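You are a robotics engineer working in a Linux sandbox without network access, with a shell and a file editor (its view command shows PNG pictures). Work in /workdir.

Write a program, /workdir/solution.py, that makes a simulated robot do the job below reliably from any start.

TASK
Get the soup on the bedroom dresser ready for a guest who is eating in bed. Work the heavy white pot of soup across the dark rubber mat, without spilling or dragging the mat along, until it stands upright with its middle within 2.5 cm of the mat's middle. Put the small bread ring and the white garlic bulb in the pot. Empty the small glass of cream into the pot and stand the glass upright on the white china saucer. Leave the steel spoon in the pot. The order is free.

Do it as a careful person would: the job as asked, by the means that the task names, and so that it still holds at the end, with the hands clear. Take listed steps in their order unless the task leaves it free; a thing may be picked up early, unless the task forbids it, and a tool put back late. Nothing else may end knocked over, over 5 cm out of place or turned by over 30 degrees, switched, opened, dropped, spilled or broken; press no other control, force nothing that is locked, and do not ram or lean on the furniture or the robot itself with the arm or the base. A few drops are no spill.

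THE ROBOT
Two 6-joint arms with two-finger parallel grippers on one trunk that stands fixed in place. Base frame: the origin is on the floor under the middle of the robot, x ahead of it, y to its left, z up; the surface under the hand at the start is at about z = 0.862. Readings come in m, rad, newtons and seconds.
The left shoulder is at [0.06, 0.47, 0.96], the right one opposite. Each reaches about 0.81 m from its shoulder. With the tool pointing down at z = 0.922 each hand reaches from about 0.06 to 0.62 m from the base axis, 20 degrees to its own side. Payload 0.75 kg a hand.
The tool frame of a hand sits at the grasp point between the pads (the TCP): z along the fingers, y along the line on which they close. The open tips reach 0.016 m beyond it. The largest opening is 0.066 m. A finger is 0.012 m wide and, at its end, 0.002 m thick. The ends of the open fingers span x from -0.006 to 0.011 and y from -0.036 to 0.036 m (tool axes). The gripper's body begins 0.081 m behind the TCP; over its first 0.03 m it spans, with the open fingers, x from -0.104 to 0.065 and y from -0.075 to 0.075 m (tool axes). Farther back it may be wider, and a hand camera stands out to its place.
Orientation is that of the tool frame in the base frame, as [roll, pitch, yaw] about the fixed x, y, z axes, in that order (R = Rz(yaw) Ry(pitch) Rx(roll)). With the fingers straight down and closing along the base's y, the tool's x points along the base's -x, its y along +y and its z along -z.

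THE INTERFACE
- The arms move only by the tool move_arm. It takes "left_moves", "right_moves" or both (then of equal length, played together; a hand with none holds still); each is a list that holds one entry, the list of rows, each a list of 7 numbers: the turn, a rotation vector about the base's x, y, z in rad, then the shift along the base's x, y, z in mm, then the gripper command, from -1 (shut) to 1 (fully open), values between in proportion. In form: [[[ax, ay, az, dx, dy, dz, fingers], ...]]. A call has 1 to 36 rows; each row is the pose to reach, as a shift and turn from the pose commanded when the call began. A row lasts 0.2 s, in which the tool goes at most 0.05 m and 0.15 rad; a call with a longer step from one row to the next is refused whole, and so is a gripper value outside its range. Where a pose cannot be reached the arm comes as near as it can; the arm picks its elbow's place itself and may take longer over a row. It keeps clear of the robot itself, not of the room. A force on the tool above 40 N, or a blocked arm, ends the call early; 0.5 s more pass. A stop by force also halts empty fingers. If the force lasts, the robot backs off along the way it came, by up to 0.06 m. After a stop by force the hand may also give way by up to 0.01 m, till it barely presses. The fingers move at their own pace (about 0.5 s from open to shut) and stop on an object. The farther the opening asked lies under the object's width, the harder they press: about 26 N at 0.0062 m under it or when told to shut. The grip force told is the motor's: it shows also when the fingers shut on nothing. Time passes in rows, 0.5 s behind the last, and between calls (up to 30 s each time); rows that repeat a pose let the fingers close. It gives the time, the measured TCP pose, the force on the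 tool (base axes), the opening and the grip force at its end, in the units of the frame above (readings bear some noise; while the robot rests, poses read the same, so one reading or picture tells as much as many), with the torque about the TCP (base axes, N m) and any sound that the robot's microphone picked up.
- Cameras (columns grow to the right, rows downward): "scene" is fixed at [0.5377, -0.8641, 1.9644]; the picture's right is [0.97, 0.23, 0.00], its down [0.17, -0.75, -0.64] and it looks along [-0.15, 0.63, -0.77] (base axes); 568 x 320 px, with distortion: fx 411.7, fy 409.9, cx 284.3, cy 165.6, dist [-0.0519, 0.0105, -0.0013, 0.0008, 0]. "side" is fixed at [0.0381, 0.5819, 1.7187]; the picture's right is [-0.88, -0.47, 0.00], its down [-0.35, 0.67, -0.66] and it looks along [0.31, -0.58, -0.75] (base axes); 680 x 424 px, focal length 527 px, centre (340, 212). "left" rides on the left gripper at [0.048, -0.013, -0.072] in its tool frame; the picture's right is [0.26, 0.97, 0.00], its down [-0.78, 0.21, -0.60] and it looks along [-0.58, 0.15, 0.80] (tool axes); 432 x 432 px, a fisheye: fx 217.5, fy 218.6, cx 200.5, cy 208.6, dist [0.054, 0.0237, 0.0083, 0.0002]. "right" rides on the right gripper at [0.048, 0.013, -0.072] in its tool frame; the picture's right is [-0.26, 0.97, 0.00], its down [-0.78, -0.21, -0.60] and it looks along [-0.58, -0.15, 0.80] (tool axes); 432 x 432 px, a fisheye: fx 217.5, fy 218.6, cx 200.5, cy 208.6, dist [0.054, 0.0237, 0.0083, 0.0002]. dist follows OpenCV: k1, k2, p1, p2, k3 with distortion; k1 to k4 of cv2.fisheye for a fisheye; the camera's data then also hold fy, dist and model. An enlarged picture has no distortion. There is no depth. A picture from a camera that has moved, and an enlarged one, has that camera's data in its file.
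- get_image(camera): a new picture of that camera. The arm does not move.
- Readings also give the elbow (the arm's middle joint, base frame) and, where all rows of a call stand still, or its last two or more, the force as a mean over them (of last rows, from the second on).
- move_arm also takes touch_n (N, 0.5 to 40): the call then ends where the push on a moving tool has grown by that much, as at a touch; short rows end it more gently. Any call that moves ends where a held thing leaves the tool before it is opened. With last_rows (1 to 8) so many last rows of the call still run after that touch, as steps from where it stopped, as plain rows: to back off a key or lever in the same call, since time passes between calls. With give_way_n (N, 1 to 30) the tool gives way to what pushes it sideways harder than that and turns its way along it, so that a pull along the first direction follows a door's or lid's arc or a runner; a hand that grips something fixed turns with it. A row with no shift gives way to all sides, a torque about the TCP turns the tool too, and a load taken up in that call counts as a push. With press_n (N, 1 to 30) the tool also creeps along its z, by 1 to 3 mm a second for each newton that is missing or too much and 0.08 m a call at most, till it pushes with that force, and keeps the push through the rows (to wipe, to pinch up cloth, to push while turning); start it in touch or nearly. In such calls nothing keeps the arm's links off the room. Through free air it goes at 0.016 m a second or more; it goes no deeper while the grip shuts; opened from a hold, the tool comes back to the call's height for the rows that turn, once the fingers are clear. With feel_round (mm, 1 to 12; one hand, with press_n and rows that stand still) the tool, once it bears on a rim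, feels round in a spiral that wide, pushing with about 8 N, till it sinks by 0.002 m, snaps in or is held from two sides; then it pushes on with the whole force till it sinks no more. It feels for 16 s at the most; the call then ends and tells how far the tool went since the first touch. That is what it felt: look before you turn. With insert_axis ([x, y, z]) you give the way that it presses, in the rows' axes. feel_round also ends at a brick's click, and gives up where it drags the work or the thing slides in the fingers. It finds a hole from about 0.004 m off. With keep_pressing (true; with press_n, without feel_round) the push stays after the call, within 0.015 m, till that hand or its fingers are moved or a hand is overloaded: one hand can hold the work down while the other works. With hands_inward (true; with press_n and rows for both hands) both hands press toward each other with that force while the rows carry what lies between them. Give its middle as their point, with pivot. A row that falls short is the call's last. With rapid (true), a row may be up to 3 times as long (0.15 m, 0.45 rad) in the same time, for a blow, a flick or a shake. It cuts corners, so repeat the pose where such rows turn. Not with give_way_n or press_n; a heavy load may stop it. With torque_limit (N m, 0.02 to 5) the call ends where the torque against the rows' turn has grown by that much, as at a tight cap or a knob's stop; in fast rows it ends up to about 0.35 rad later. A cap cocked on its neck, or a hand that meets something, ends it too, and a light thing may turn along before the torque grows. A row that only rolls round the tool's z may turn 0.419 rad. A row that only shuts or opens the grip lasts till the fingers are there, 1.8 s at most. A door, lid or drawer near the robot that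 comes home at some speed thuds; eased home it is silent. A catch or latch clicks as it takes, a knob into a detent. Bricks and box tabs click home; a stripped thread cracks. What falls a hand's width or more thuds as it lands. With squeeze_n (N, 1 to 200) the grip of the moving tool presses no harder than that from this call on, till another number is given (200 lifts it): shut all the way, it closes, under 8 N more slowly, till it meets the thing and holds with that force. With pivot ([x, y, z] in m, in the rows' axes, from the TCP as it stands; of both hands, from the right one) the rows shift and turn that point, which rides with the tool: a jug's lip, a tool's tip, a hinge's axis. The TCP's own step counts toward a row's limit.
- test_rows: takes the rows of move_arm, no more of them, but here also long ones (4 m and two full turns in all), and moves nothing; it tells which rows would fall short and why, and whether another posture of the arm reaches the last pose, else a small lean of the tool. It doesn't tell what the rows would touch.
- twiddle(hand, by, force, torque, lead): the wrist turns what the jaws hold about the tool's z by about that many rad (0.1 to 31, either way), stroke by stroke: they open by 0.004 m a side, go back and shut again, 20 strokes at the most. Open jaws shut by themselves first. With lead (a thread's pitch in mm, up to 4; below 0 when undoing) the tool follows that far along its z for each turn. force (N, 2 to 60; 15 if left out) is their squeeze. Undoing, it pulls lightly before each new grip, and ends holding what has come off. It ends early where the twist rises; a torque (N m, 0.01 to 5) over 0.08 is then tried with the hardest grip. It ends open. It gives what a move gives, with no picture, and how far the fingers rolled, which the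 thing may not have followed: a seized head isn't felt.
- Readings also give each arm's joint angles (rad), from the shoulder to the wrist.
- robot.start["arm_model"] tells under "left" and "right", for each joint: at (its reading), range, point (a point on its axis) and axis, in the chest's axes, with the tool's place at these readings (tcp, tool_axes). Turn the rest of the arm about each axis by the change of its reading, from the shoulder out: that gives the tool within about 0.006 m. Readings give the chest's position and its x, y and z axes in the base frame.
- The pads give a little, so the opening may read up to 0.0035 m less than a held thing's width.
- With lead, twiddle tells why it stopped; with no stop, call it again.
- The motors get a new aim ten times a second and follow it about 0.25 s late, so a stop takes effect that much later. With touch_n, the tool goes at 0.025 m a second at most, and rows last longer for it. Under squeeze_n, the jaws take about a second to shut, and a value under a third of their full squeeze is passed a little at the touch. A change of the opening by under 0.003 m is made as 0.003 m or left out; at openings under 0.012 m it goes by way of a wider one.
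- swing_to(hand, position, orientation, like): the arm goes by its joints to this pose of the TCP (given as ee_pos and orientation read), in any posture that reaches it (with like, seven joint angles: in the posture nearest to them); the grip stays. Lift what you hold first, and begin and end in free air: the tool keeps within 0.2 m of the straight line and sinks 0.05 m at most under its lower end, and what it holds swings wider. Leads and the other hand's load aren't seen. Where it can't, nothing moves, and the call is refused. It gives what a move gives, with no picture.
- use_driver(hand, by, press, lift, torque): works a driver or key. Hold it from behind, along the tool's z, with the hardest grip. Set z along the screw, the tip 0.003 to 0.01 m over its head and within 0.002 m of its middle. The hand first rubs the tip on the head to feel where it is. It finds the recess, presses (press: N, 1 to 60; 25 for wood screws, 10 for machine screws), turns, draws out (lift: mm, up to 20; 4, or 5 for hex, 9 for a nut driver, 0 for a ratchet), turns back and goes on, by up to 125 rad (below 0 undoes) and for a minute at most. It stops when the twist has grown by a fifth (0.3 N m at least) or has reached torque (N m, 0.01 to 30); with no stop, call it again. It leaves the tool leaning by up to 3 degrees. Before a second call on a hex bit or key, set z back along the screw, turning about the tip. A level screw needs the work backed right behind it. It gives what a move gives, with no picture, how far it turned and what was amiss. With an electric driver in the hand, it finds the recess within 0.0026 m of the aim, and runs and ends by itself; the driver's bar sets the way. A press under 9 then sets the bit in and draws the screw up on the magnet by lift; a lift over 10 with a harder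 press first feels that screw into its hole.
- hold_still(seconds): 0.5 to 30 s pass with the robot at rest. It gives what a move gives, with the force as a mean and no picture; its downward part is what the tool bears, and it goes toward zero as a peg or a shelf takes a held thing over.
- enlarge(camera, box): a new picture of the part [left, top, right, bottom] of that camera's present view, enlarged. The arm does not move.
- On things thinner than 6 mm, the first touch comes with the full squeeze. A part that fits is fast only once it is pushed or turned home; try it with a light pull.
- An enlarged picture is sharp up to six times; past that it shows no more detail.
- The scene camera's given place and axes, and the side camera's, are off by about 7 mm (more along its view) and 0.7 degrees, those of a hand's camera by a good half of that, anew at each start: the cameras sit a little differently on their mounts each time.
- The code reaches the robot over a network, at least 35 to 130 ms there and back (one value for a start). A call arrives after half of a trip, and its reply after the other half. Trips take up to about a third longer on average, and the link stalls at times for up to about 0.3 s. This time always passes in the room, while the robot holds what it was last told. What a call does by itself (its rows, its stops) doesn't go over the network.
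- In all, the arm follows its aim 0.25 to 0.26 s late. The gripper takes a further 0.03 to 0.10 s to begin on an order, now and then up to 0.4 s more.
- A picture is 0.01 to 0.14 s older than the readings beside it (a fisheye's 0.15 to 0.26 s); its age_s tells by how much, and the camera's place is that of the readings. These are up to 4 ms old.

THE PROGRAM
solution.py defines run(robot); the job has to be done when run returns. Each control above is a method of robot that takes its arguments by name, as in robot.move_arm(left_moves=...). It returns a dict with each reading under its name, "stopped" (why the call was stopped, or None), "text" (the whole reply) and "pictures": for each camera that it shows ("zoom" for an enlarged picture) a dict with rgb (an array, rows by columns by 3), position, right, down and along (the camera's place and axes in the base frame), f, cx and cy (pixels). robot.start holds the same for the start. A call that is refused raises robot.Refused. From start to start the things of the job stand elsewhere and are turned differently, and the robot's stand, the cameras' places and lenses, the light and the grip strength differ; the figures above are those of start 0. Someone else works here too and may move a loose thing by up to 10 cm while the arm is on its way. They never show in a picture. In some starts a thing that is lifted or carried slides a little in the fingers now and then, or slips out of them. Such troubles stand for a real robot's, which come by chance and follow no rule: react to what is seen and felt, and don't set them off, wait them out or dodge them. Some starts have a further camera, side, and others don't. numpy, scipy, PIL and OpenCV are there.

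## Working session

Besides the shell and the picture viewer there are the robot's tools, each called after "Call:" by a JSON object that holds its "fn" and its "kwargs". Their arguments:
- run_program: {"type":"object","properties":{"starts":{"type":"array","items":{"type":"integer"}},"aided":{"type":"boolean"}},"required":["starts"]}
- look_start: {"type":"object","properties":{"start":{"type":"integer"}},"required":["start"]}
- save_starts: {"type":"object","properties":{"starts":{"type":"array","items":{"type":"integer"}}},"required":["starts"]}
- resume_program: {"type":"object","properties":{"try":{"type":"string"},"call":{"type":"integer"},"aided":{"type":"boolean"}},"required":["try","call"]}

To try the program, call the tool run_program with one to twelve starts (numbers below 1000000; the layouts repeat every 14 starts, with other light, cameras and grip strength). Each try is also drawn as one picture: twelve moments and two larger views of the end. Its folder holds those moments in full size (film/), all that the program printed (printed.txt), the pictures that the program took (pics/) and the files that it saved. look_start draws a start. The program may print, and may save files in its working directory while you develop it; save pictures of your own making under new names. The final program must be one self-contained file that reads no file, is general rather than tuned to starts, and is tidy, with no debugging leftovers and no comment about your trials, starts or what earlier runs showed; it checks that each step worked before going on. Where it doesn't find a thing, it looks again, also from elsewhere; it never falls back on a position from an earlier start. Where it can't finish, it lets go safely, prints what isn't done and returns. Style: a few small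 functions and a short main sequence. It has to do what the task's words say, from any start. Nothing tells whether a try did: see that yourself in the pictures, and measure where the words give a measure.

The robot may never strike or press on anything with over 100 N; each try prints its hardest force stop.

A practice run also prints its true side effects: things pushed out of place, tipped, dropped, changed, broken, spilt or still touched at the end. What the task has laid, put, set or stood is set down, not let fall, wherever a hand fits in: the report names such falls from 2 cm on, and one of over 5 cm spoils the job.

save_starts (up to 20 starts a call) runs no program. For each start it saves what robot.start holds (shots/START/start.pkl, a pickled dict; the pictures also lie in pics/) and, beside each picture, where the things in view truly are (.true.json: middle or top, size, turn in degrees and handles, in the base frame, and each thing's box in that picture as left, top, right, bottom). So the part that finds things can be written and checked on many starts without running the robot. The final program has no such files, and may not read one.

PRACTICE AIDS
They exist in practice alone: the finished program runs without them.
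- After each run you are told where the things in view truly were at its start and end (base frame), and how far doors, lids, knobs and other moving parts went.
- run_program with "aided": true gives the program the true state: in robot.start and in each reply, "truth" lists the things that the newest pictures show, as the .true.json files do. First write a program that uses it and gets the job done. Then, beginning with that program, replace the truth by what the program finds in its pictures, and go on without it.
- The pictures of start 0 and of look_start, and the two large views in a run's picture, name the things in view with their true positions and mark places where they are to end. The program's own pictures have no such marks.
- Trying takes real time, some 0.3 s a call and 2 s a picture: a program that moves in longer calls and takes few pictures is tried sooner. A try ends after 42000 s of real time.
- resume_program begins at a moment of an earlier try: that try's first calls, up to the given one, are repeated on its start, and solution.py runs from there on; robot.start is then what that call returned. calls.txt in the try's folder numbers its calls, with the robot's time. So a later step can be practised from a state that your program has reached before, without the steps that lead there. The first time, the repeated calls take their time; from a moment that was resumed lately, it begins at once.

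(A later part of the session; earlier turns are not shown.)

```bash
cd /workdir && ls && wc -l src/*.py && cat src/a_core.py
```

```text
bench.py
build.sh
c1.py
cal.py
cal2.py
cal3.py
devlib.py
ed.py
feat.py
fs.py
g1.py
g2.py
g3.py
geo.py
gsil.py
ik.py
lag.py
lg.sh
lib.py
mont.py
off.py
p0.py
p1.py
p2.py
p3.py
p4.py
pics
pour.py
pour2.py
pour3.py
pv.py
runs
s1.py
shots
show.py
sm.sh
solution.py
sp.py
sp2.py
sp3.py
sp4.py
src
src_old
start0
t1.py
td.py
tips.py
view
  347 src/a_core.py
  227 src/b_find.py
   99 src/c_plan.py
  110 src/d_setup.py
  245 src/e_steps.py
   34 src/f_main.py
   75 src/z_dev.py
 1137 total
"""Get the soup ready: cream, pot to the mat's middle, bread ring, garlic and spoon.

Each hand first calibrates its joints and its camera on the mat's edges. Everything is then
found with the hand cameras, looked at again just before it is touched, and checked afterwards.
Lengths are in metres and, unless a name says otherwise, angles are in degrees.
"""
import collections
import copy
import itertools

import cv2
import numpy as np
from scipy import ndimage
from scipy.optimize import least_squares
from scipy.spatial.transform import Rotation

TOP, FRONT_EDGE = 0.862, 0.265
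MAT_HALF, MAT_TOP = np.array([0.11, 0.165]), TOP + 0.004
POT_RADIUS, POT_FLOOR, POT_RIM, SOUP_LEVEL = 0.073, TOP + 0.008, TOP + 0.089, TOP + 0.028
GLASS_RADIUS, GLASS_HEIGHT = 0.023, 0.055
SAUCER_RADIUS, SAUCER_FLOOR, SAUCER_RIM = 0.068, TOP + 0.004, TOP + 0.018
TANK_RADIUS, TANK_TOP = 0.079, TOP + 0.245
SPOON_LENGTH = 0.191

FULL_OPENING = 0.066
FINGERTIP = np.array([0.0025, 0.0, 0.016])
WRIST_TO_TIP, UPPER_ARM, FOREARM = 0.216, 0.306, 0.300
UP = np.array([0.0, 0.0, 1.0])


class Trouble(Exception):
    """A step cannot be finished."""


# ---------------------------------------------------------------- geometry

def turn(axis, degrees):
    return Rotation.from_euler(axis, degrees, degrees=True).as_matrix()


def pointing(heading=0.0, lean=0.0, spin=0.0):
    """Tool axes: fingers down, leant forward along the heading, then spun about themselves."""
    return turn("z", heading) @ turn("y", -lean) @ turn("z", spin) @ np.diag([-1.0, 1.0, -1.0])


def frame(place, axes):
    pose = np.eye(4)
    pose[:3, :3], pose[:3, 3] = axes, place
    return pose


def hinge(point, rotation_vector):
    axes = Rotation.from_rotvec(rotation_vector).as_matrix()
    return frame(point - axes @ point, axes)


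def apply(pose, points):
    return np.asarray(points) @ pose[:3, :3].T + pose[:3, 3]


def at_height(xy, z):
    xy = np.asarray(xy, float)[..., :2]
    return np.concatenate([xy, np.full(xy.shape[:-1] + (1,), z)], -1)


def towards(heading):
    angle = np.radians(heading)
    return np.stack([np.cos(angle), np.sin(angle), np.zeros_like(angle)], -1)


def heading_of(vector):
    return np.degrees(np.arctan2(vector[1], vector[0]))


def apart(a, b):
    """Level distance."""
    return np.linalg.norm(np.asarray(a)[..., :2] - np.asarray(b)[..., :2], axis=-1)


def unit(vector):
    return vector / np.linalg.norm(vector, axis=-1, keepdims=True)


def circle(radius, count=24):
    return radius * towards(np.arange(count) * 360.0 / count)


def grid(middle, half, step, z):
    half = np.broadcast_to(half, 2)
    xs, ys = (middle[i] + np.arange(-half[i], half[i] + step / 2, step) for i in (0, 1))
    return at_height(np.stack(np.meshgrid(xs, ys, indexing="ij"), -1), z).reshape(-1, 3)


def blend(start, end, share):
    swing = Rotation.from_matrix(end[:3, :3] @ start[:3, :3].T).as_rotvec()
    return frame(start[:3, 3] + share * (end[:3, 3] - start[:3, 3]),
                 Rotation.from_rotvec(share * swing).as_matrix() @ start[:3, :3])


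def eased(count):
    return (1 - np.cos(np.linspace(0, np.pi, count + 1)[1:])) / 2


def raised(pose, height):
    return frame(pose[:3, 3] + height * UP, pose[:3, :3])


def gap(a, b):
    """Distance and angle between two poses."""
    return (np.linalg.norm(a[:3, 3] - b[:3, 3]),
            np.degrees(Rotation.from_matrix(a[:3, :3] @ b[:3, :3].T).magnitude()))


# ---------------------------------------------------------------- pictures

class View:
    """A picture with its camera's pose and lens. Parts that are hidden read as NaN."""

    def __init__(self, picture):
        self.log_colour = np.log(cv2.GaussianBlur(picture["rgb"].astype(np.float32), (0, 0), 0.7) + 8)
        axes = np.transpose([picture["right"], picture["down"], picture["along"]])
        self.pose = frame(picture["position"], axes)
        self.focal = np.array([picture["f"], picture.get("fy", picture["f"])])
        self.centre = np.array([picture["cx"], picture["cy"]]) - 0.5
        self.fisheye = picture["dist"] if picture.get("model") == "fisheye" else None

    @property
    def eye(self):
        return self.pose[:3, 3]

    @property
    def light(self):
        return self.log_colour.mean(-1)

    @property
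    def tint(self):
        return self.log_colour[..., 2] - self.log_colour[..., 0]

    def project(self, points):
        local = (np.asarray(points) - self.eye) @ self.pose[:3, :3]
        if self.fisheye is None:
            return local[..., :2] / np.maximum(local[..., 2:], 1e-3) * self.focal + self.centre
        off_axis = np.linalg.norm(local[..., :2], axis=-1, keepdims=True) + 1e-9
        angle = np.arctan2(off_axis, local[..., 2:])
        bent = angle * np.polyval([*self.fisheye[::-1], 1.0], angle ** 2)
        return local[..., :2] * bent / off_axis * self.focal + self.centre

    def sample(self, layer, points):
        return read_pixels(layer, self.project(points))

    def colours(self, points):
        return np.stack([self.sample(self.log_colour[..., i], points) for i in range(3)], -1)

    def without(self, corners, margin=1):
        """This view with the convex thing that has these corners blanked out."""
        hull = cv2.convexHull(np.clip(self.project(corners), -5000, 5000).astype(np.int32))
        mask = cv2.fillConvexPoly(np.zeros(self.log_colour.shape[:2], np.uint8), hull, 1)
        cv2.polylines(mask, [hull], True, 1, 2 * margin)
        view = copy.copy(self)
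        view.log_colour = np.where(mask[..., None] > 0, np.nan, self.log_colour)
        return view


def read_pixels(layer, pixels):
    pixels = np.nan_to_num(pixels, nan=-9.0)
    return ndimage.map_coordinates(layer, [pixels[..., 1], pixels[..., 0]], order=1, cval=np.nan)


def finger_corners(side, opening):
    """Corners of one finger, from the middle between the fingertips, in tool axes."""
    sections = [(0.0, 0.007, 0.0, 0.003), (-0.036, 0.018, 0.002, 0.017),
                (-0.071, 0.029, 0.005, 0.027), (-0.097, 0.022, 0.006, 0.027)]
    return np.array([[x, side * (opening / 2 + y), z]
                     for z, half, inner, outer in sections for x in (-half, half) for y in (inner, outer)])


# ---------------------------------------------------------------- the hands

class Hand:
    """One arm. Its pose is that of the point between the fingertips, corrected by the calibration."""

    def __init__(self, robot, name, readings, known):
        self.robot, self.name, self.readings, self.known = robot, name, readings, known
        self.model = robot.start["arm_model"][name]
        self.chest = np.array(robot.start["chest position"])
        self.shoulder = self.chest + self.model["point"][1]
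        self.side = np.sign(self.shoulder[1])
        self.errors, self.wood, self.mat = np.zeros(12), np.zeros(3), None
        self.play, self.lead = np.zeros(2), np.zeros(2)
        self.fingers, self.load, self.view = 1.0, None, None

    def read(self, what):
        return np.array(self.readings[f"{self.name}_{what}"])

    def chain(self, angles):
        pose = np.eye(4)
        for point, axis, angle in zip(self.model["point"], self.model["axis"], angles - self.model["at"]):
            pose = pose @ hinge(self.chest + point, np.multiply(axis, angle))
        return pose

    def correction(self, angles, errors):
        """What takes the hand from where it is read to where it is, given the joints' errors."""
        return self.chain(angles + np.insert(errors[:6], 2, 0.0)) @ np.linalg.inv(self.chain(angles))

    def read_pose(self):
        axes = Rotation.from_euler("xyz", self.read("orientation")).as_matrix()
        return frame(self.read("ee_pos") + axes @ FINGERTIP, axes)

    @property
    def pose(self):
        return self.correction(self.read("joint angles"), self.errors) @ self.read_pose()

    @property
    def place(self):
        return self.pose[:3, 3]

    def heading_to(self, place):
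        return heading_of(np.asarray(place)[:2] - self.shoulder[:2])

    def arm(self, pose):
        """Where the elbow and the wrist are at this pose."""
        wrist = apply(pose, [0, 0, -WRIST_TO_TIP])
        span = min(np.linalg.norm(wrist - self.shoulder), UPPER_ARM + FOREARM)
        out = unit(wrist - self.shoulder)
        along = (UPPER_ARM ** 2 - FOREARM ** 2 + span ** 2) / (2 * span)
        above = np.sqrt(max(UPPER_ARM ** 2 - along ** 2, 0.0))
        return self.shoulder + along * out + above * unit(UP - out * out[2]), wrist

    def bends(self, pose):
        """How far the shoulder and the elbow are bent at this pose, in radians."""
        elbow, wrist = self.arm(pose)
        out = towards(self.heading_to(wrist))
        upper, fore = (np.arctan2(link @ out, link[2]) for link in (elbow - self.shoulder, wrist - elbow))
        return np.array([upper, fore - upper])

    def led(self, pose, lead):
        """The pose with the shoulder and the elbow bent further by this lead."""
        elbow, wrist = self.arm(pose)
        axis = towards(self.heading_to(wrist) + 90)
        return hinge(self.shoulder, axis * lead[0]) @ hinge(elbow, axis * lead[1]) @ pose

    def move(self, poses, gain=3, **options):
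        """One call, a row to each pose. The command leads the joints by what their friction takes."""
        now, lead, rows = self.pose, self.lead, []
        bends = [self.bends(pose) for pose in [now, *poses]]
        for pose, change in zip(poses, np.diff(bends, axis=0)):
            lead = np.clip(lead + np.clip(gain * change, -0.01, 0.01), -self.play, self.play)
            aim = self.led(pose, lead - self.lead)
            rows.append([*Rotation.from_matrix(aim[:3, :3] @ now[:3, :3].T).as_rotvec(),
                         *(1000 * (aim[:3, 3] - now[:3, 3])), self.fingers])
        self.readings.update(self.robot.move_arm(**{f"{self.name}_moves": [np.array(rows).tolist()]}, **options))
        lead = np.zeros(2) if self.readings["stopped"] else lead + bends[-1] - self.bends(self.pose)
        self.lead = np.clip(lead, -self.play, self.play)
        return self.readings["stopped"]

    def follow(self, poses, **options):
        """Pass through these poses. A stretched arm reads its friction as a large force, so it may go on twice."""
        for _ in range(3):
            stopped = self.move(poses, **options)
            if not stopped:
                return
            if "force" not in stopped or self.bends(self.pose)[1] > 0.8:
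                break
            poses = poses[np.argmin([np.dot(gap(self.pose, pose), (1, 0.003)) for pose in poses]):]
        raise Trouble(f"the {self.name} hand was {stopped}")

    def go(self, goal, speed=0.11):
        """Move straight and smoothly to a pose."""
        start = self.pose
        distance, angle = gap(start, goal)
        poses = [blend(start, goal, share) for share in eased(int(max(distance / speed, angle / 22) / 0.2) + 3)]
        for first in range(0, len(poses), 36):
            self.follow(poses[first:first + 36])

    def measure_play(self, swing=0.07):
        """Bend the shoulder and the elbow there and back: the way back falls short by twice their play."""
        for sign in (1, -1):
            goal = self.led(self.pose, [sign * swing, -sign * swing])
            self.go(goal)
        self.play = np.clip((self.bends(self.pose) - self.bends(goal)) * [0.45, -0.45], 0, 0.03)
        self.lead = self.play * [-1, 1]

    def settle(self, goal, within=0.003):
        """Move to a pose in ever smaller steps, since the soft joints trail and overshoot."""
        for _ in range(5):
            distance, angle = gap(self.pose, goal)
            if apart(self.place, goal[:3, 3]) < within and distance < 1.5 * within and angle < 0.8 + 400 * within:
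                break
            self.go(blend(self.pose, goal, 1 - 0.02 / distance if distance > 0.035 else 1), 0.07)

    def touch_down(self, goal):
        """Sink in small steps on a surface that is expected at this pose, till it lightly bears the hand."""
        self.settle(raised(goal, 0.03), 0.004)
        self.go(raised(goal, 0.011), 0.05)
        short, firm = 0.0, np.clip(self.read("wrist_force")[2], 7, 11) + 6
        while short < 0.005 and self.read("wrist_force")[2] < firm:
            if self.place[2] < goal[2, 3] - 0.014:
                raise Trouble(f"nothing bears the {self.name} hand")
            aim = raised(self.pose, -0.002)
            self.follow([aim], gain=1)
            behind = self.place[2] - aim[2, 3]
            short = short + behind if behind > 0.001 else 0.0

    def ease_off(self):
        """Rise till the fingertips just leave the surface that bears them."""
        clear = self.place[2] + 0.0006
        for _ in range(12):
            if self.place[2] < clear:
                self.follow([raised(self.pose, 0.0015)], gain=0)

    def open(self, width=FULL_OPENING):
        self.fingers, self.load = min(1.0, 2 * width / FULL_OPENING - 1), None
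        self.follow([self.pose])

    def shut(self, force=200):
        """Shut the fingers and tell how far apart they stay."""
        self.fingers = -1.0
        self.follow([self.pose] * 3, squeeze_n=force)
        return float(self.read("opening"))

    def snap(self):
        """An uncorrected picture, with the readings that belong to it."""
        view = View(self.robot.get_image(camera=self.name)["pictures"][self.name])
        view.angles, view.hand_pose = self.read("joint angles"), self.read_pose()
        view.opening = float(self.read("opening"))
        return view

    def corrected(self, raw, errors):
        mount = frame(errors[9:], Rotation.from_rotvec(errors[6:9]).as_matrix())
        correction = self.correction(raw.angles, errors)
        view = copy.copy(raw)
        view.pose, view.hand_pose = correction @ raw.pose @ mount, correction @ raw.hand_pose
        return view

    def look(self, raw=None):
        """A picture in its true pose, its colours told against the wood nearby, the fingers blanked out."""
        view = self.corrected(raw or self.snap(), self.errors)
        view.log_colour = view.log_colour - self.wood
        for side in (-1, 1):
            view = view.without(apply(view.hand_pose, finger_corners(side, view.opening)), 3)
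        near = grid([0.5, view.eye[1]], [0.21, 0.25], 0.01, TOP)
        wood = near[np.abs(view.sample(view.tint, near) + 0.04) < 0.08]
        if len(wood) > 100:
            view.log_colour -= np.median(view.colours(wood), 0)
        return view
```

```bash
cd /workdir && cat src/e_steps.py src/f_main.py
```

```text
# ---------------------------------------------------------------- taking and letting go

Load = collections.namedtuple("Load", "kind hold width taken_at")


def holds(hand):
    """Whether the load still keeps the fingers apart, once they have come to rest."""
    if hand.load is not None and hand.read("finger_force") < 3:
        hand.move([hand.pose] * 8)
    return hand.load is not None and hand.read("opening") > 0.5 * hand.load.width


def check_hold(hand):
    if not holds(hand):
        raise Trouble(f"the {hand.load.kind.name} has slipped out")


def grasp(hand, kind, force, widths):
    """Shut on a thing, lift it a little and note how it is held: the hand's pose as seen from the thing."""
    width = hand.shut(force)
    if not widths[0] < width < widths[1]:
        raise Trouble(f"the {kind.name} is not in the fingers")
    pose, place = hand.pose, hand.known.pop(kind)[:3, 3]
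    across = unit(at_height(pose[:3, 1], 0))
    thing = frame(place + across * (across @ (pose[:3, 3] - place)), turn("z", heading_of(across) - 90))
    hand.load = Load(kind, np.linalg.inv(thing) @ pose, width, pose)
    lift(hand, pose[2, 3] + 0.03, 0.04)
    check_hold(hand)


def release(hand, width):
    """Open the fingers this wide and tell the pose in which the load was left."""
    check_hold(hand)
    pose = hand.pose @ np.linalg.inv(hand.load.hold)
    hand.open(width)
    return pose


def let_go(hand):
    """Set a load down where it was taken, loosen the fingers and draw the hand clear."""
    if holds(hand):
        travel(hand, raised(hand.load.taken_at, 0.05), speed=0.07)
        hand.touch_down(hand.load.taken_at)
    hand.open(max(hand.read("opening") + 0.008, 0.036))
    lift(hand, TOP + 0.16, 0.07)


def check_in_pot(hand, kind, pose):
    """Look whether the pot stands round the place where a thing was left."""
    if apart(look_at_pot(hand)[:3, 3], pose[:3, 3]) > POT_RADIUS:
        raise Trouble(f"the {kind.name} has missed the pot")


# ---------------------------------------------------------------- the cream

def grasp_glass(hand, grip):
    hand.settle(raised(grip, 0.045), 0.004)
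    hand.settle(grip)
    grasp(hand, GLASS, 200, (0.03, 0.052))


def take_glass(hand):
    def plan(glass):
        place = glass[:3, 3]
        ways = hand.heading_to(place) + np.array([0, 10, -10, 20, -20, 30, -30, 45, 60])
        return choose(hand, [frame(place + 0.006 * towards(way) + 0.022 * UP, pointing(way, 30)) for way in ways],
                      obstacles_but(hand, GLASS))

    hand.open()
    grasp_glass(hand, plan(look_closely(hand, GLASS, lambda glass: raised(plan(glass), 0.055))))


def pouring_pose(hand, pot, tilt):
    """The hand's pose with the glass tilted about its lip, low over the pot."""
    way = hand.heading_to(pot[:3, 3])
    spout = way + 65 + 60 * tilt / 106
    axes = turn("z", spout) @ turn("y", tilt) @ turn("z", -45)
    ahead = np.interp(tilt, (40, 80), (0.018, 0.0)) * towards(spout) - 0.006 * towards(way)
    lip = at_height(pot[:3, 3] + ahead, POT_RIM + np.interp(tilt, (0, 25, 70, 106), (0.04, 0.03, 0.038, 0.06)))
    return frame(lip - axes @ (GLASS_RADIUS * towards(45.0) + GLASS_HEIGHT * UP), axes) @ hand.load.hold


def soup_is_creamy(hand):
    """Cream turns the red soup orange."""
    points = grid(look_at_pot(hand)[:3, 3], 0.06, 0.005, SOUP_LEVEL)
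    soup = points[hand.view.sample(warm(hand.view), points) > 0.9]
    red, green, _ = np.median(hand.view.colours(soup), 0)
    return red - green < 0.65


def pour_cream(hand):
    if not holds(hand):
        take_glass(hand)
    pot = look_at_pot(hand, 0.07)
    hand.settle(pouring_pose(hand, pot, 0), 0.005)
    check_hold(hand)
    for tilts in (np.linspace(0, 40, 11), np.linspace(40, 72, 11), np.linspace(72, 106, 11)):
        hand.follow([pouring_pose(hand, pot, tilt) for tilt in tilts[1:]])
    hand.follow([hand.pose] * 12)
    hand.follow([raised(pouring_pose(hand, pot, 106 * (1 - share)), 0.06 * share) for share in eased(30)])
    if not soup_is_creamy(hand):
        raise Trouble("the soup shows no cream")


def stand_glass(hand):
    def plan(saucer):
        place = at_height(saucer[:3, 3], SAUCER_FLOOR)
        way = hand.heading_to(place)
        shifts = np.vstack([np.zeros(3), circle(0.012, 8), circle(0.024, 12)])
        return choose(hand, [frame(place + shift, turn("z", way + aside)) @ hand.load.hold
                             for shift in shifts for aside in (0, 10, 20, 30)], obstacles_but(hand, SAUCER))

    if not holds(hand):
        take_glass(hand)
    hand.touch_down(plan(look_closely(hand, SAUCER, lambda saucer: raised(plan(saucer), 0.09))))
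    grip = hand.pose
    glass = hand.known[GLASS] = release(hand, FULL_OPENING)
    lift(hand, grip[2, 3] + 0.07, 0.05)
    above = hand.pose
    if apart(look_closely(hand, SAUCER, lambda _: above)[:3, 3], glass[:3, 3]) > 0.045:
        grasp_glass(hand, grip)
        raise Trouble("the glass has missed the saucer")


# ---------------------------------------------------------------- the pot

def pull_pot(hand):
    """Pinch the pot's wall and draw it to the mat's middle in short, slow strokes."""
    def plan(pot):
        wall = [0, hand.side * (POT_RADIUS - 0.002), POT_RIM - TOP - 0.03]
        return pot @ frame(wall, turn("x", -hand.side * 3) @ pointing(0, 20))

    hand.open(0.036)
    pot = look_closely(hand, POT, lambda pot: raised(plan(pot), 0.09))
    hand.settle(raised(plan(pot), 0.045), 0.005)
    hand.settle(plan(pot), 0.004)
    hand.shut()
    end = frame(hand.place + hand.known[MAT][:3, 3] - pot[:3, 3], hand.pose[:3, :3])
    for _ in range(12):
        rest = apart(hand.place, end[:3, 3])
        if rest > 0.003:
            hand.go(blend(hand.pose, end, min(1, 0.03 / rest)), 0.02)
    let_go(hand)
    hand.open()


def pot_is_centred(hand):
    return apart(seek(hand, POT)[:3, 3], seek(hand, MAT)[:3, 3]) < 0.016


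def centre_pot(hand):
    if not pot_is_centred(hand):
        pull_pot(hand)
        if not pot_is_centred(hand):
            raise Trouble("the pot is off the mat's middle")


# ---------------------------------------------------------------- the bread ring and the garlic

def take_food(hand, kind):
    """Grip a round thing as deep as can be, with the fingertips just off the dresser."""
    def plan(food, obstacles):
        place = food[:3, 3] + 0.003 * UP
        return choose(hand, [frame(place, pointing(hand.heading_to(place) + aside, lean)) for lean in (8, 20, 30)
                             for aside in (0, 20, -20, 40, -40, 60, -60, 80, -80)], obstacles)

    hand.open()
    food = look_closely(hand, kind, lambda food: raised(plan(food, obstacles_but(hand, kind)), 0.07))
    grip = plan(food, np.vstack([obstacles_but(hand, kind), clutter_round(hand, kind)]))
    hand.settle(raised(grip, 0.05), 0.006)
    hand.touch_down(grip)
    hand.ease_off()
    grasp(hand, kind, 200, (0.025, 0.056))


def lay_in_pot(hand, aside, ahead, z, lean):
    kind, pot = hand.load.kind, look_at_pot(hand)[:3, 3]
    way = hand.heading_to(pot) + aside
    goal = frame(at_height(pot + ahead * towards(way), z), pointing(way, lean))
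    way_in = [within_reach(hand, goal @ frame([0, 0, -back], np.eye(3))) for back in (0.09, 0.045, 0.0)]
    check_hold(hand)
    for pose in way_in:
        hand.settle(pose, 0.005)
    left_at = release(hand, hand.read("opening") + 0.01)
    for pose in way_in[-2::-1]:
        hand.go(pose, 0.06)
    check_in_pot(hand, kind, left_at)


def add_ring(hand):
    if not holds(hand):
        take_food(hand, RING)
    lay_in_pot(hand, 0, -0.002, SOUP_LEVEL + 0.005, 10)


def add_garlic(hand):
    if not holds(hand):
        take_food(hand, GARLIC)
    lay_in_pot(hand, 35, 0.025, POT_FLOOR + 0.02, 16)


# ---------------------------------------------------------------- the spoon

def take_spoon(hand):
    def plan(spoon):
        return choose(hand, [spoon @ frame([-back, 0, 0.005], turn("x", roll) @ pointing(0, lean))
                             for roll in (0, 4, 8, 12) for back in (0.1, 0.09, 0.08, 0.12)
                             for lean in (28, 24, 20, 34, 15)], obstacles_but(hand, SPOON), 0.03)

    hand.open()
    grip = plan(look_closely(hand, SPOON, lambda spoon: raised(plan(spoon), 0.06)))
    hand.open(0.03)
    hand.touch_down(grip)
    grasp(hand, SPOON, 200, (0.002, 0.014))


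def lay_spoon_aside(hand):
    """Move the spoon to the mat's far corner, where the pot will not bar the way to it."""
    if not holds(hand):
        take_spoon(hand)
    spoon = hand.known[MAT] @ frame([MAT_HALF[0] + 0.124, hand.side * (MAT_HALF[1] - 0.033), 0], np.eye(3))
    hand.go(raised(spoon @ hand.load.hold, 0.03), 0.07)
    hand.touch_down(spoon @ hand.load.hold)
    release(hand, 0.03)
    hand.known[SPOON] = spoon
    lift(hand, TOP + 0.08, 0.07)
    hand.open()


def add_spoon(hand):
    """Lower the bowl to the pot's floor, with the handle over the rim."""
    if not holds(hand):
        take_spoon(hand)
    pot = look_at_pot(hand, aside=0.06)[:3, 3]
    way = hand.heading_to(pot) + hand.side * 25
    check_hold(hand)
    for ahead, height, slope in ((0.035, 0.105, 5), (0.04, 0.075, 14), (0.046, 0.042, 24), (0.048, 0.014, 32)):
        tip = frame(at_height(pot + ahead * towards(way), POT_FLOOR + height), turn("z", way) @ turn("y", slope))
        hand.settle(tip @ frame([-0.03, 0, -0.004], np.eye(3)) @ hand.load.hold, 0.005)
    left_at = release(hand, 0.025)
    lift(hand, TOP + 0.16, 0.05)
    hand.open()
    check_in_pot(hand, SPOON, left_at)


# ---------------------------------------------------------------- the job

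def succeeds(step, hand):
    try:
        step(hand)
    except (Trouble, hand.robot.Refused) as trouble:
        print(f"{step.__name__}: {trouble}")
        return False
    return True


def attempt(step, hand, tries=4):
    """Do a step, starting afresh after trouble. If it will not work, let go and say so."""
    for _ in range(tries):
        if succeeds(step, hand):
            return True
        if not holds(hand):
            succeeds(let_go, hand)
    succeeds(let_go, hand)
    print("Not done:", step.__name__.replace("_", " "))
    return False


def run(robot):
    readings, known = dict(robot.start), {}
    left, right = (Hand(robot, name, readings, known) for name in ("left", "right"))
    if not (attempt(calibrate, right, 2) and attempt(calibrate, left, 2)):
        print("Not done: the whole job")
        return
    known[MAT] = align(right, left)
    for step in (look_round, pour_cream, stand_glass, park):
        attempt(step, left)
    for step in (look_round, lay_spoon_aside, centre_pot, add_ring, add_garlic, add_spoon, centre_pot, park):
        attempt(step, right)
```

```bash
cd /workdir && cat src/c_plan.py src/d_setup.py src/z_dev.py; cat lg.sh sm.sh
```

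```text
# ---------------------------------------------------------------- choosing poses

# Drums that cover each thing: how far ahead of its place, radius, height.
BULK = {MAT: [], POT: [(0, POT_RADIUS, 0.089), (-0.088, 0.03, 0.072), (0.088, 0.03, 0.072)],
        TANK: [(0, TANK_RADIUS, TANK_TOP - TOP), (0, 0.094, 0.1), (-0.06, 0.068, 0.085), (0.095, 0.02, 0.295)],
        SAUCER: [(0, SAUCER_RADIUS, 0.018)], GLASS: [(0, GLASS_RADIUS, GLASS_HEIGHT + 0.004)],
        GARLIC: [(0, 0.024, 0.044)], RING: [(0, 0.023, 0.011)], SPOON: [(0, 0.03, 0.008)]}


def twist(hand, pose):
    """About how far the wrist is rolled at this pose."""
    return (heading_of(pose[:3, 1]) - hand.heading_to(hand.arm(pose)[1]) + 90) % 360 - 180


def reach_left(hand, pose):
    """How far the arm is from being stretched; below zero too if the wrist is straight or near its stops."""
    elbow, wrist = hand.arm(pose)
    bend = np.degrees(np.arccos(unit(wrist - elbow) @ pose[:3, 2]))
    spare_angle = min(bend - 10, 118 - bend, 150 - abs(twist(hand, pose)))
    return min(0.592 - np.linalg.norm(wrist - hand.shoulder), spare_angle / 500)


def body_spheres(hand, pose, opening):
    """Middles and radii of spheres that cover the fingers, the gripper with its cameras, and the forearm."""
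    rail = list(itertools.product((-0.022, 0.024), np.linspace(-0.075, 0.075, 5), (-0.097, -0.127)))
    bracket = list(itertools.product((-0.11, -0.06), (-0.025, 0.025), (-0.118, -0.16)))
    corners = np.vstack([finger_corners(-1, opening), finger_corners(1, opening), rail, bracket])
    camera = apply(pose, [[0.052, -hand.side * 0.013, -0.093]])
    elbow, wrist = hand.arm(pose)
    links = np.vstack([np.linspace(apply(pose, [0, 0, -0.14]), wrist, 4), np.linspace(wrist, elbow, 12)])
    radii = np.r_[np.zeros(len(corners)), 0.014, np.full(len(links), 0.035)]
    return np.vstack([apply(pose, corners), camera, links]), radii


def room_left(hand, pose, obstacles, opening):
    """The least distance from the hand and forearm to upright drums (x, y, radius, top)."""
    points, radii = body_spheres(hand, pose, opening)
    beside, above = apart(points[:, None], obstacles) - obstacles[:, 2], points[:, 2:] - obstacles[:, 3]
    outside = np.hypot(np.maximum(beside, 0), np.maximum(above, 0))
    return np.min(outside + np.minimum(np.maximum(beside, above), 0) - radii[:, None], initial=1.0)


def drums_of(kind, pose):
    return [[*apply(pose, [ahead, 0, 0])[:2], radius, TOP + height] for ahead, radius, height in BULK[kind]]


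def obstacles_but(hand, *kinds):
    drums = [row for kind, pose in hand.known.items() if kind not in kinds for row in drums_of(kind, pose)]
    return np.reshape(drums, (-1, 4))


def without_things(view, known, kinds):
    for kind in set(kinds) & set(known):
        for x, y, radius, top in drums_of(kind, known[kind]):
            view = view.without(drum([x, y], radius + 0.003, TOP, top))
    return view


def clutter_round(hand, kind):
    """Low drums wherever the last picture shows neither wood nor the mat near a thing."""
    view = without_things(hand.view, hand.known, hand.known)
    points = grid(hand.known[kind][:3, 3], 0.07, 0.007, TOP)
    covered = (view.sample(view.tint, points) > 0.13) | (view.sample(view.light, points) < -0.8)
    off_mat = np.any(np.abs(apply(np.linalg.inv(hand.known[MAT]), points)[:, :2]) > MAT_HALF + 0.015, 1)
    return np.reshape([[x, y, 0.003, TOP + 0.03] for x, y, _ in points[covered & off_mat]], (-1, 4))


def choose(hand, poses, obstacles, opening=FULL_OPENING):
    """The first of these poses with ample reach and room, else the one with the most."""
    margins = [min(reach_left(hand, raised(pose, 0.02)), room_left(hand, pose, obstacles, opening), 0.017)
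               for pose in poses]
    if max(margins) < -0.004:
        raise Trouble(f"the {hand.name} hand has no reach or no room there")
    return poses[int(np.argmax(margins))]


def within_reach(hand, pose):
    """The pose, drawn in towards the shoulder if the arm would be overstretched."""
    out = apply(pose, [0, 0, -WRIST_TO_TIP]) - hand.shoulder
    excess = max(0.0, np.linalg.norm(out[:2]) - np.sqrt(0.576 ** 2 - out[2] ** 2))
    return frame(pose[:3, 3] - excess * unit(at_height(out, 0)), pose[:3, :3])


def lift(hand, z, speed=0.11):
    for _ in range(3):
        if hand.place[2] < z - 0.01:
            hand.go(within_reach(hand, raised(hand.pose, z - hand.place[2])), speed)


def travel(hand, goal, z=TOP + 0.155, speed=0.11):
    """Go to a pose over the top of what stands on the dresser."""
    if apart(hand.place, within_reach(hand, goal)[:3, 3]) > 0.02 or gap(hand.pose, goal)[1] > 10:
        lift(hand, z, speed)
        if abs(twist(hand, goal) - twist(hand, hand.pose)) > 120:
            hand.go(within_reach(hand, frame(hand.place, pointing(hand.heading_to(hand.place), 15))), speed)
        hand.go(within_reach(hand, raised(goal, max(0.0, z - goal[2, 3]))), speed)
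    hand.settle(within_reach(hand, goal), 0.02 if goal[2, 3] > z else 0.008)


# ---------------------------------------------------------------- getting ready and looking round

def lookouts(hand):
    """Poses from which the camera sees the mat and this hand's side of the dresser."""
    return [frame([x, hand.side * y, z], pointing(hand.side * heading, lean)) for x, y, z, heading, lean in (
        (0.27, 0.17, 1.16, -15, 25), (0.42, 0.13, 1.10, -20, 32), (0.27, 0.28, 1.15, 0, 25), (0.24, 0.05, 1.10, -10, 25))]


def park(hand):
    travel(hand, frame([0.25, hand.side * 0.35, 1.16], pointing(-hand.side * 30)), TOP + 0.19)


def calibrate(hand):
    """Picture the mat from several poses, fit the hand's errors and note the mat's (x, y, heading)."""
    hand.go(lookouts(hand)[0])
    hand.measure_play()
    for lookout in lookouts(hand):
        hand.errors = np.zeros(12)
        travel(hand, lookout)
        raws = [hand.snap()]
        hand.wood = wood_colour(raws[0])
        view = hand.look(raws[0])
        score, mat, heading = locate(view, MAT, [0.48, 0.0], [0.15, 0.35])
        if score < MAT.least:
            continue
        pot = locate(view, POT, mat, 0.17)[1]
        for aside, reach, z, lean, spin in ((0, 0.44, 1.10, 20, 70), (0, 0.44, 1.10, 20, 0), (0, 0.44, 1.10, 20, -70),
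                                            (12, 0.47, 1.06, 20, -60), (-12, 0.30, 1.05, 25, 0)):
            way = hand.heading_to(mat) - hand.side * aside
            hand.go(frame(at_height(hand.shoulder + reach * towards(way), z), pointing(way, lean, -hand.side * spin)))
            raws.append(hand.snap())
        hand.mat, quality = fit_errors(hand, raws, np.r_[mat[:2], heading], pot)
        if quality > 0.3:
            park(hand)
            return
    raise Trouble("the mat is not found")


def align(first, second):
    """Turn the two waists' errors until both hands see the mat at one place, and tell its pose."""
    sweeps = [np.cross(hand.model["axis"][0], at_height(hand.mat, 0) - hand.shoulder)[:2] for hand in (first, second)]
    angles = np.linalg.solve(np.c_[sweeps[0], -sweeps[1]], second.mat[:2] - first.mat[:2])
    first.errors[0] += angles[0]
    second.errors[0] += angles[1]
    heading = first.mat[2] + np.degrees(angles[0]) * first.model["axis"][0][2]
    return frame(at_height(first.mat[:2] + angles[0] * sweeps[0], TOP), turn("z", heading))


LOOKALIKES = {MAT: [POT], RING: [POT], GLASS: [POT, TANK, SAUCER], SAUCER: [POT, TANK],
              GARLIC: [POT, SAUCER, GLASS, SPOON], SPOON: [POT, SAUCER, GLASS, GARLIC]}


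def spot(hand, kind, middle, half):
    """Look for a thing from where the hand is, and note its pose if it is seen."""
    hand.view = hand.look()
    pose = find(without_things(hand.view, hand.known, LOOKALIKES.get(kind, [])), kind, middle, half)
    if pose is not None:
        hand.known[kind] = pose
    return pose


def sightings(hand, kind):
    """The poses at which a thing shows from one lookout after another."""
    for lookout in lookouts(hand):
        travel(hand, lookout)
        pose = spot(hand, kind, [0.5, hand.side * 0.21], [0.23, 0.37])
        if pose is not None:
            yield pose


def seek(hand, kind):
    for pose in sightings(hand, kind):
        return pose
    raise Trouble(f"the {kind.name} is not found")


def look_round(hand):
    """Note where the things on this hand's side stand, so as to keep clear of them."""
    if hand.side > 0:
        travel(hand, frame([0.2, 0.3, 1.16], pointing(10, 38)))
        spot(hand, TANK, [0.5, 0.35], 0.25)
    for kind in (POT, SAUCER, GLASS) if hand.side > 0 else (GARLIC, RING):
        next(sightings(hand, kind), None)


def look_closely(hand, kind, viewpoint, speed=0.11):
    """Go to the viewpoint that belongs to a thing's pose, till a look from there finds it still in that pose."""
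    last_seen = [hand.known[kind]] if kind in hand.known else []
    for before in itertools.chain(last_seen, sightings(hand, kind)):
        for _ in range(3):
            travel(hand, viewpoint(before), speed=speed)
            now = spot(hand, kind, before[:3, 3], 0.11)
            if now is None:
                break
            if np.less(gap(now, before), (0.02, 10)).all():
                return now
            before = now
    raise Trouble(f"the {kind.name} is not found")


def look_at_pot(hand, speed=0.11, aside=0.0):
    """Look down into the pot; from aside if what the hand holds would hide it."""
    def viewpoint(pot):
        way = hand.heading_to(pot[:3, 3]) + hand.side * 15
        place = pot[:3, 3] + turn("z", way) @ [-0.045, hand.side * aside, 0]
        return frame(at_height(place, POT_RIM + 0.095), pointing(way, 30))

    return look_closely(hand, POT, viewpoint, speed)




# ======================================================== DEV
import pickle as _pk, traceback as _tb
class _Rec:
    def __init__(s,r):
        s._r=r; s.start=r.start; s.Refused=r.Refused; s.log=[]; s.moves=[]; s.f=open('log.txt','w'); s.T={}; s.n=0; s._upd(r.start); s.last=dict(r.start)
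    def _upd(s,r):
        for t in r.get('truth') or []: s.T[t['name']]=t
    def at(s,n): return np.array(s.T[n].get('centre',s.T[n].get('top')))
    def say(s,*a):
        with np.printoptions(precision=4,suppress=True,linewidth=200): print(*a,file=s.f,flush=True)
    def __getattr__(s,name):
        fn=getattr(s._r,name)
        def call(**kw):
            s.n+=1
            who='>'.join(f.name for f in _tb.extract_stack()[:-1] if 'solution' in f.filename and f.name not in('run','follow','_f','move','attempt','succeeds','_s','_w','go','<listcomp>','<lambda>','_main'))
            try: r=fn(**kw)
            except s.Refused as e: s.say(s.n,who,'REFUSED',e); raise
            s._upd(r)
            if 't' in r: s.last=r
            if name=='move_arm':
                for h in('left','right'):
                    if h+'_moves' in kw:
                        rows=kw[h+'_moves'][0]; s.moves.append(dict(n=s.n,hand=h,who=who,rows=rows,read={k:v for k,v in r.items() if k not in('pictures','truth')})); H=_H.get(h); p=''
                        if H is not None:
                            H.readings.update(r); p=np.round(H.place,4)
                        extra=[l for l in r['text'].split('\n') if not l.startswith(('left_','right_','t:','chest','left joints','right joints'))]
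                        s.say(s.n,r['t'],who,h[0],len(rows),'d',np.round(rows[-1][3:6],1).tolist(),'tip',p,'e',np.round((p-s.want[:3,3])*1e3).astype(int).tolist(),'F',r[h+'_wrist_force'],'o',r[h+'_opening'],r[h+'_finger_force'],'q',np.round(np.delete(r[h+'_joint angles'],2),2).tolist(),*extra)
            else: s.say(s.n,who,name,kw if name!='test_rows' else r['text'])
            if r.get('pictures'):
                s.log.append(dict(n=s.n,who=who,pics=r['pictures'],truth=dict(s.T),read={k:v for k,v in s.last.items() if k not in('pictures','truth','text')},errors={h:H.errors.copy() for h,H in _H.items()},wood={h:H.wood.copy() for h,H in _H.items()},known={k.name:np.copy(v) for H in _H.values() for k,v in H.known.items()}))
            return r
        return call
_H={}
_init=Hand.__init__
def _i(s,robot,name,*a): _init(s,robot,name,*a); _H[name]=s
Hand.__init__=_i
_TN={'mat':'bar mat','pot':'small enamel pot','humidifier':'air humidifier','saucer':'saucer','glass':'small glass','garlic':'garlic','bread ring':'hard bread ring','spoon':'soup spoon'}
_loc=locate
def locate(view,kind,middle,half,*a,**k):
    r=_loc(view,kind,middle,half,*a,**k); t=DEV.T.get(_TN.get(kind.name)); x=''
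    if t:
        p=np.array(t.get('centre',t.get('top')))+(.0655*towards(t['yaw']+90.) if kind is SPOON else 0); x=('err',np.round((r[1]-p)[:2]*1e3),'z',p[2],'yaw',t.get('yaw'),'tilt',t.get('tilt'))
    DEV.say('# locate',kind.name,'%.2f'%r[0],r[1][:2],'%.1f'%r[2],*x)
    DEV.log[-1].setdefault('loc',[]).append((kind.name,np.copy(middle),half,r))
    if t and ASSIST and kind not in(MAT,) and p[2]<1.05 and MAT in _H['left'].known:
        near=np.all(np.abs(p[:2]-np.asarray(middle)[:2])<np.asarray(half)+.02)
        if near and (r[0]<kind.least or apart(p,r[1])>.03):
            r=_loc(view,kind,p,.015); DEV.say('#!! ASSIST',kind.name,r)
            r=(1,r[1],r[2]) if r[0]>.2 else (1,at_height(p,TOP),t['yaw']+90 if kind is SPOON else 0.)
    return r
ASSIST=globals().get('ASSIST',False)
_fol=Hand.move
def _f(s,poses,**k):
    DEV.want=poses[-1]; return _fol(s,poses,**k)
Hand.move=_f
def _snapped(fn,before):
    def _w(hand,*a):
        if before: hand.snap()
        r=fn(hand,*a)
        if not before: hand.snap()
        return r
    return _w
grasp=_snapped(grasp,False); release=_snapped(release,True)
_print=print
def print(*a,**k):
    if 'file' not in k: DEV.say('#!! PRINT',*a)
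    _print(*a,**k)
_main=run
def run(robot):
    global DEV
    DEV=_Rec(robot)
    try: _main(DEV)
    finally: _pk.dump(dict(start=robot.start,log=DEV.log,moves=DEV.moves),open('log.pkl','wb'))
#!/bin/bash
# lg.sh run from [to]
awk -v a=$2 -v b=${3:-9999} '{ if ($1 ~ /^[0-9]+$/) n=$1; if (n>=a && n<=b) print }' runs/$1/log.txt | grep -v get_image | sed -E 's/attempt>//; s/stops so far[^N]*N//; s/ q \[[^]]*\]//; s/ +/ /g' | cut -c1-${W:-200}
#!/bin/bash
for d in runs/$1_*; do echo == $d; cat $d/printed.txt; grep '^#!!' $d/log.txt | cut -c1-130;  grep 'stopped\|REFUSED\|sound\|heard\|reach' $d/log.txt | grep -v '^#\|get_image' | sed -E 's/stops so far[^N]*N//; s/ +/ /g' | cut -c1-250; grep '# locate' $d/log.txt | awk '{k=$3; v=($3=="bread"?$5:$4); a[k]=a[k]" "v} END{for(k in a) if (k!="mat") printf "%s%s; ",k,a[k]}' | sed 's/ 0\./ /g'; echo; done
```

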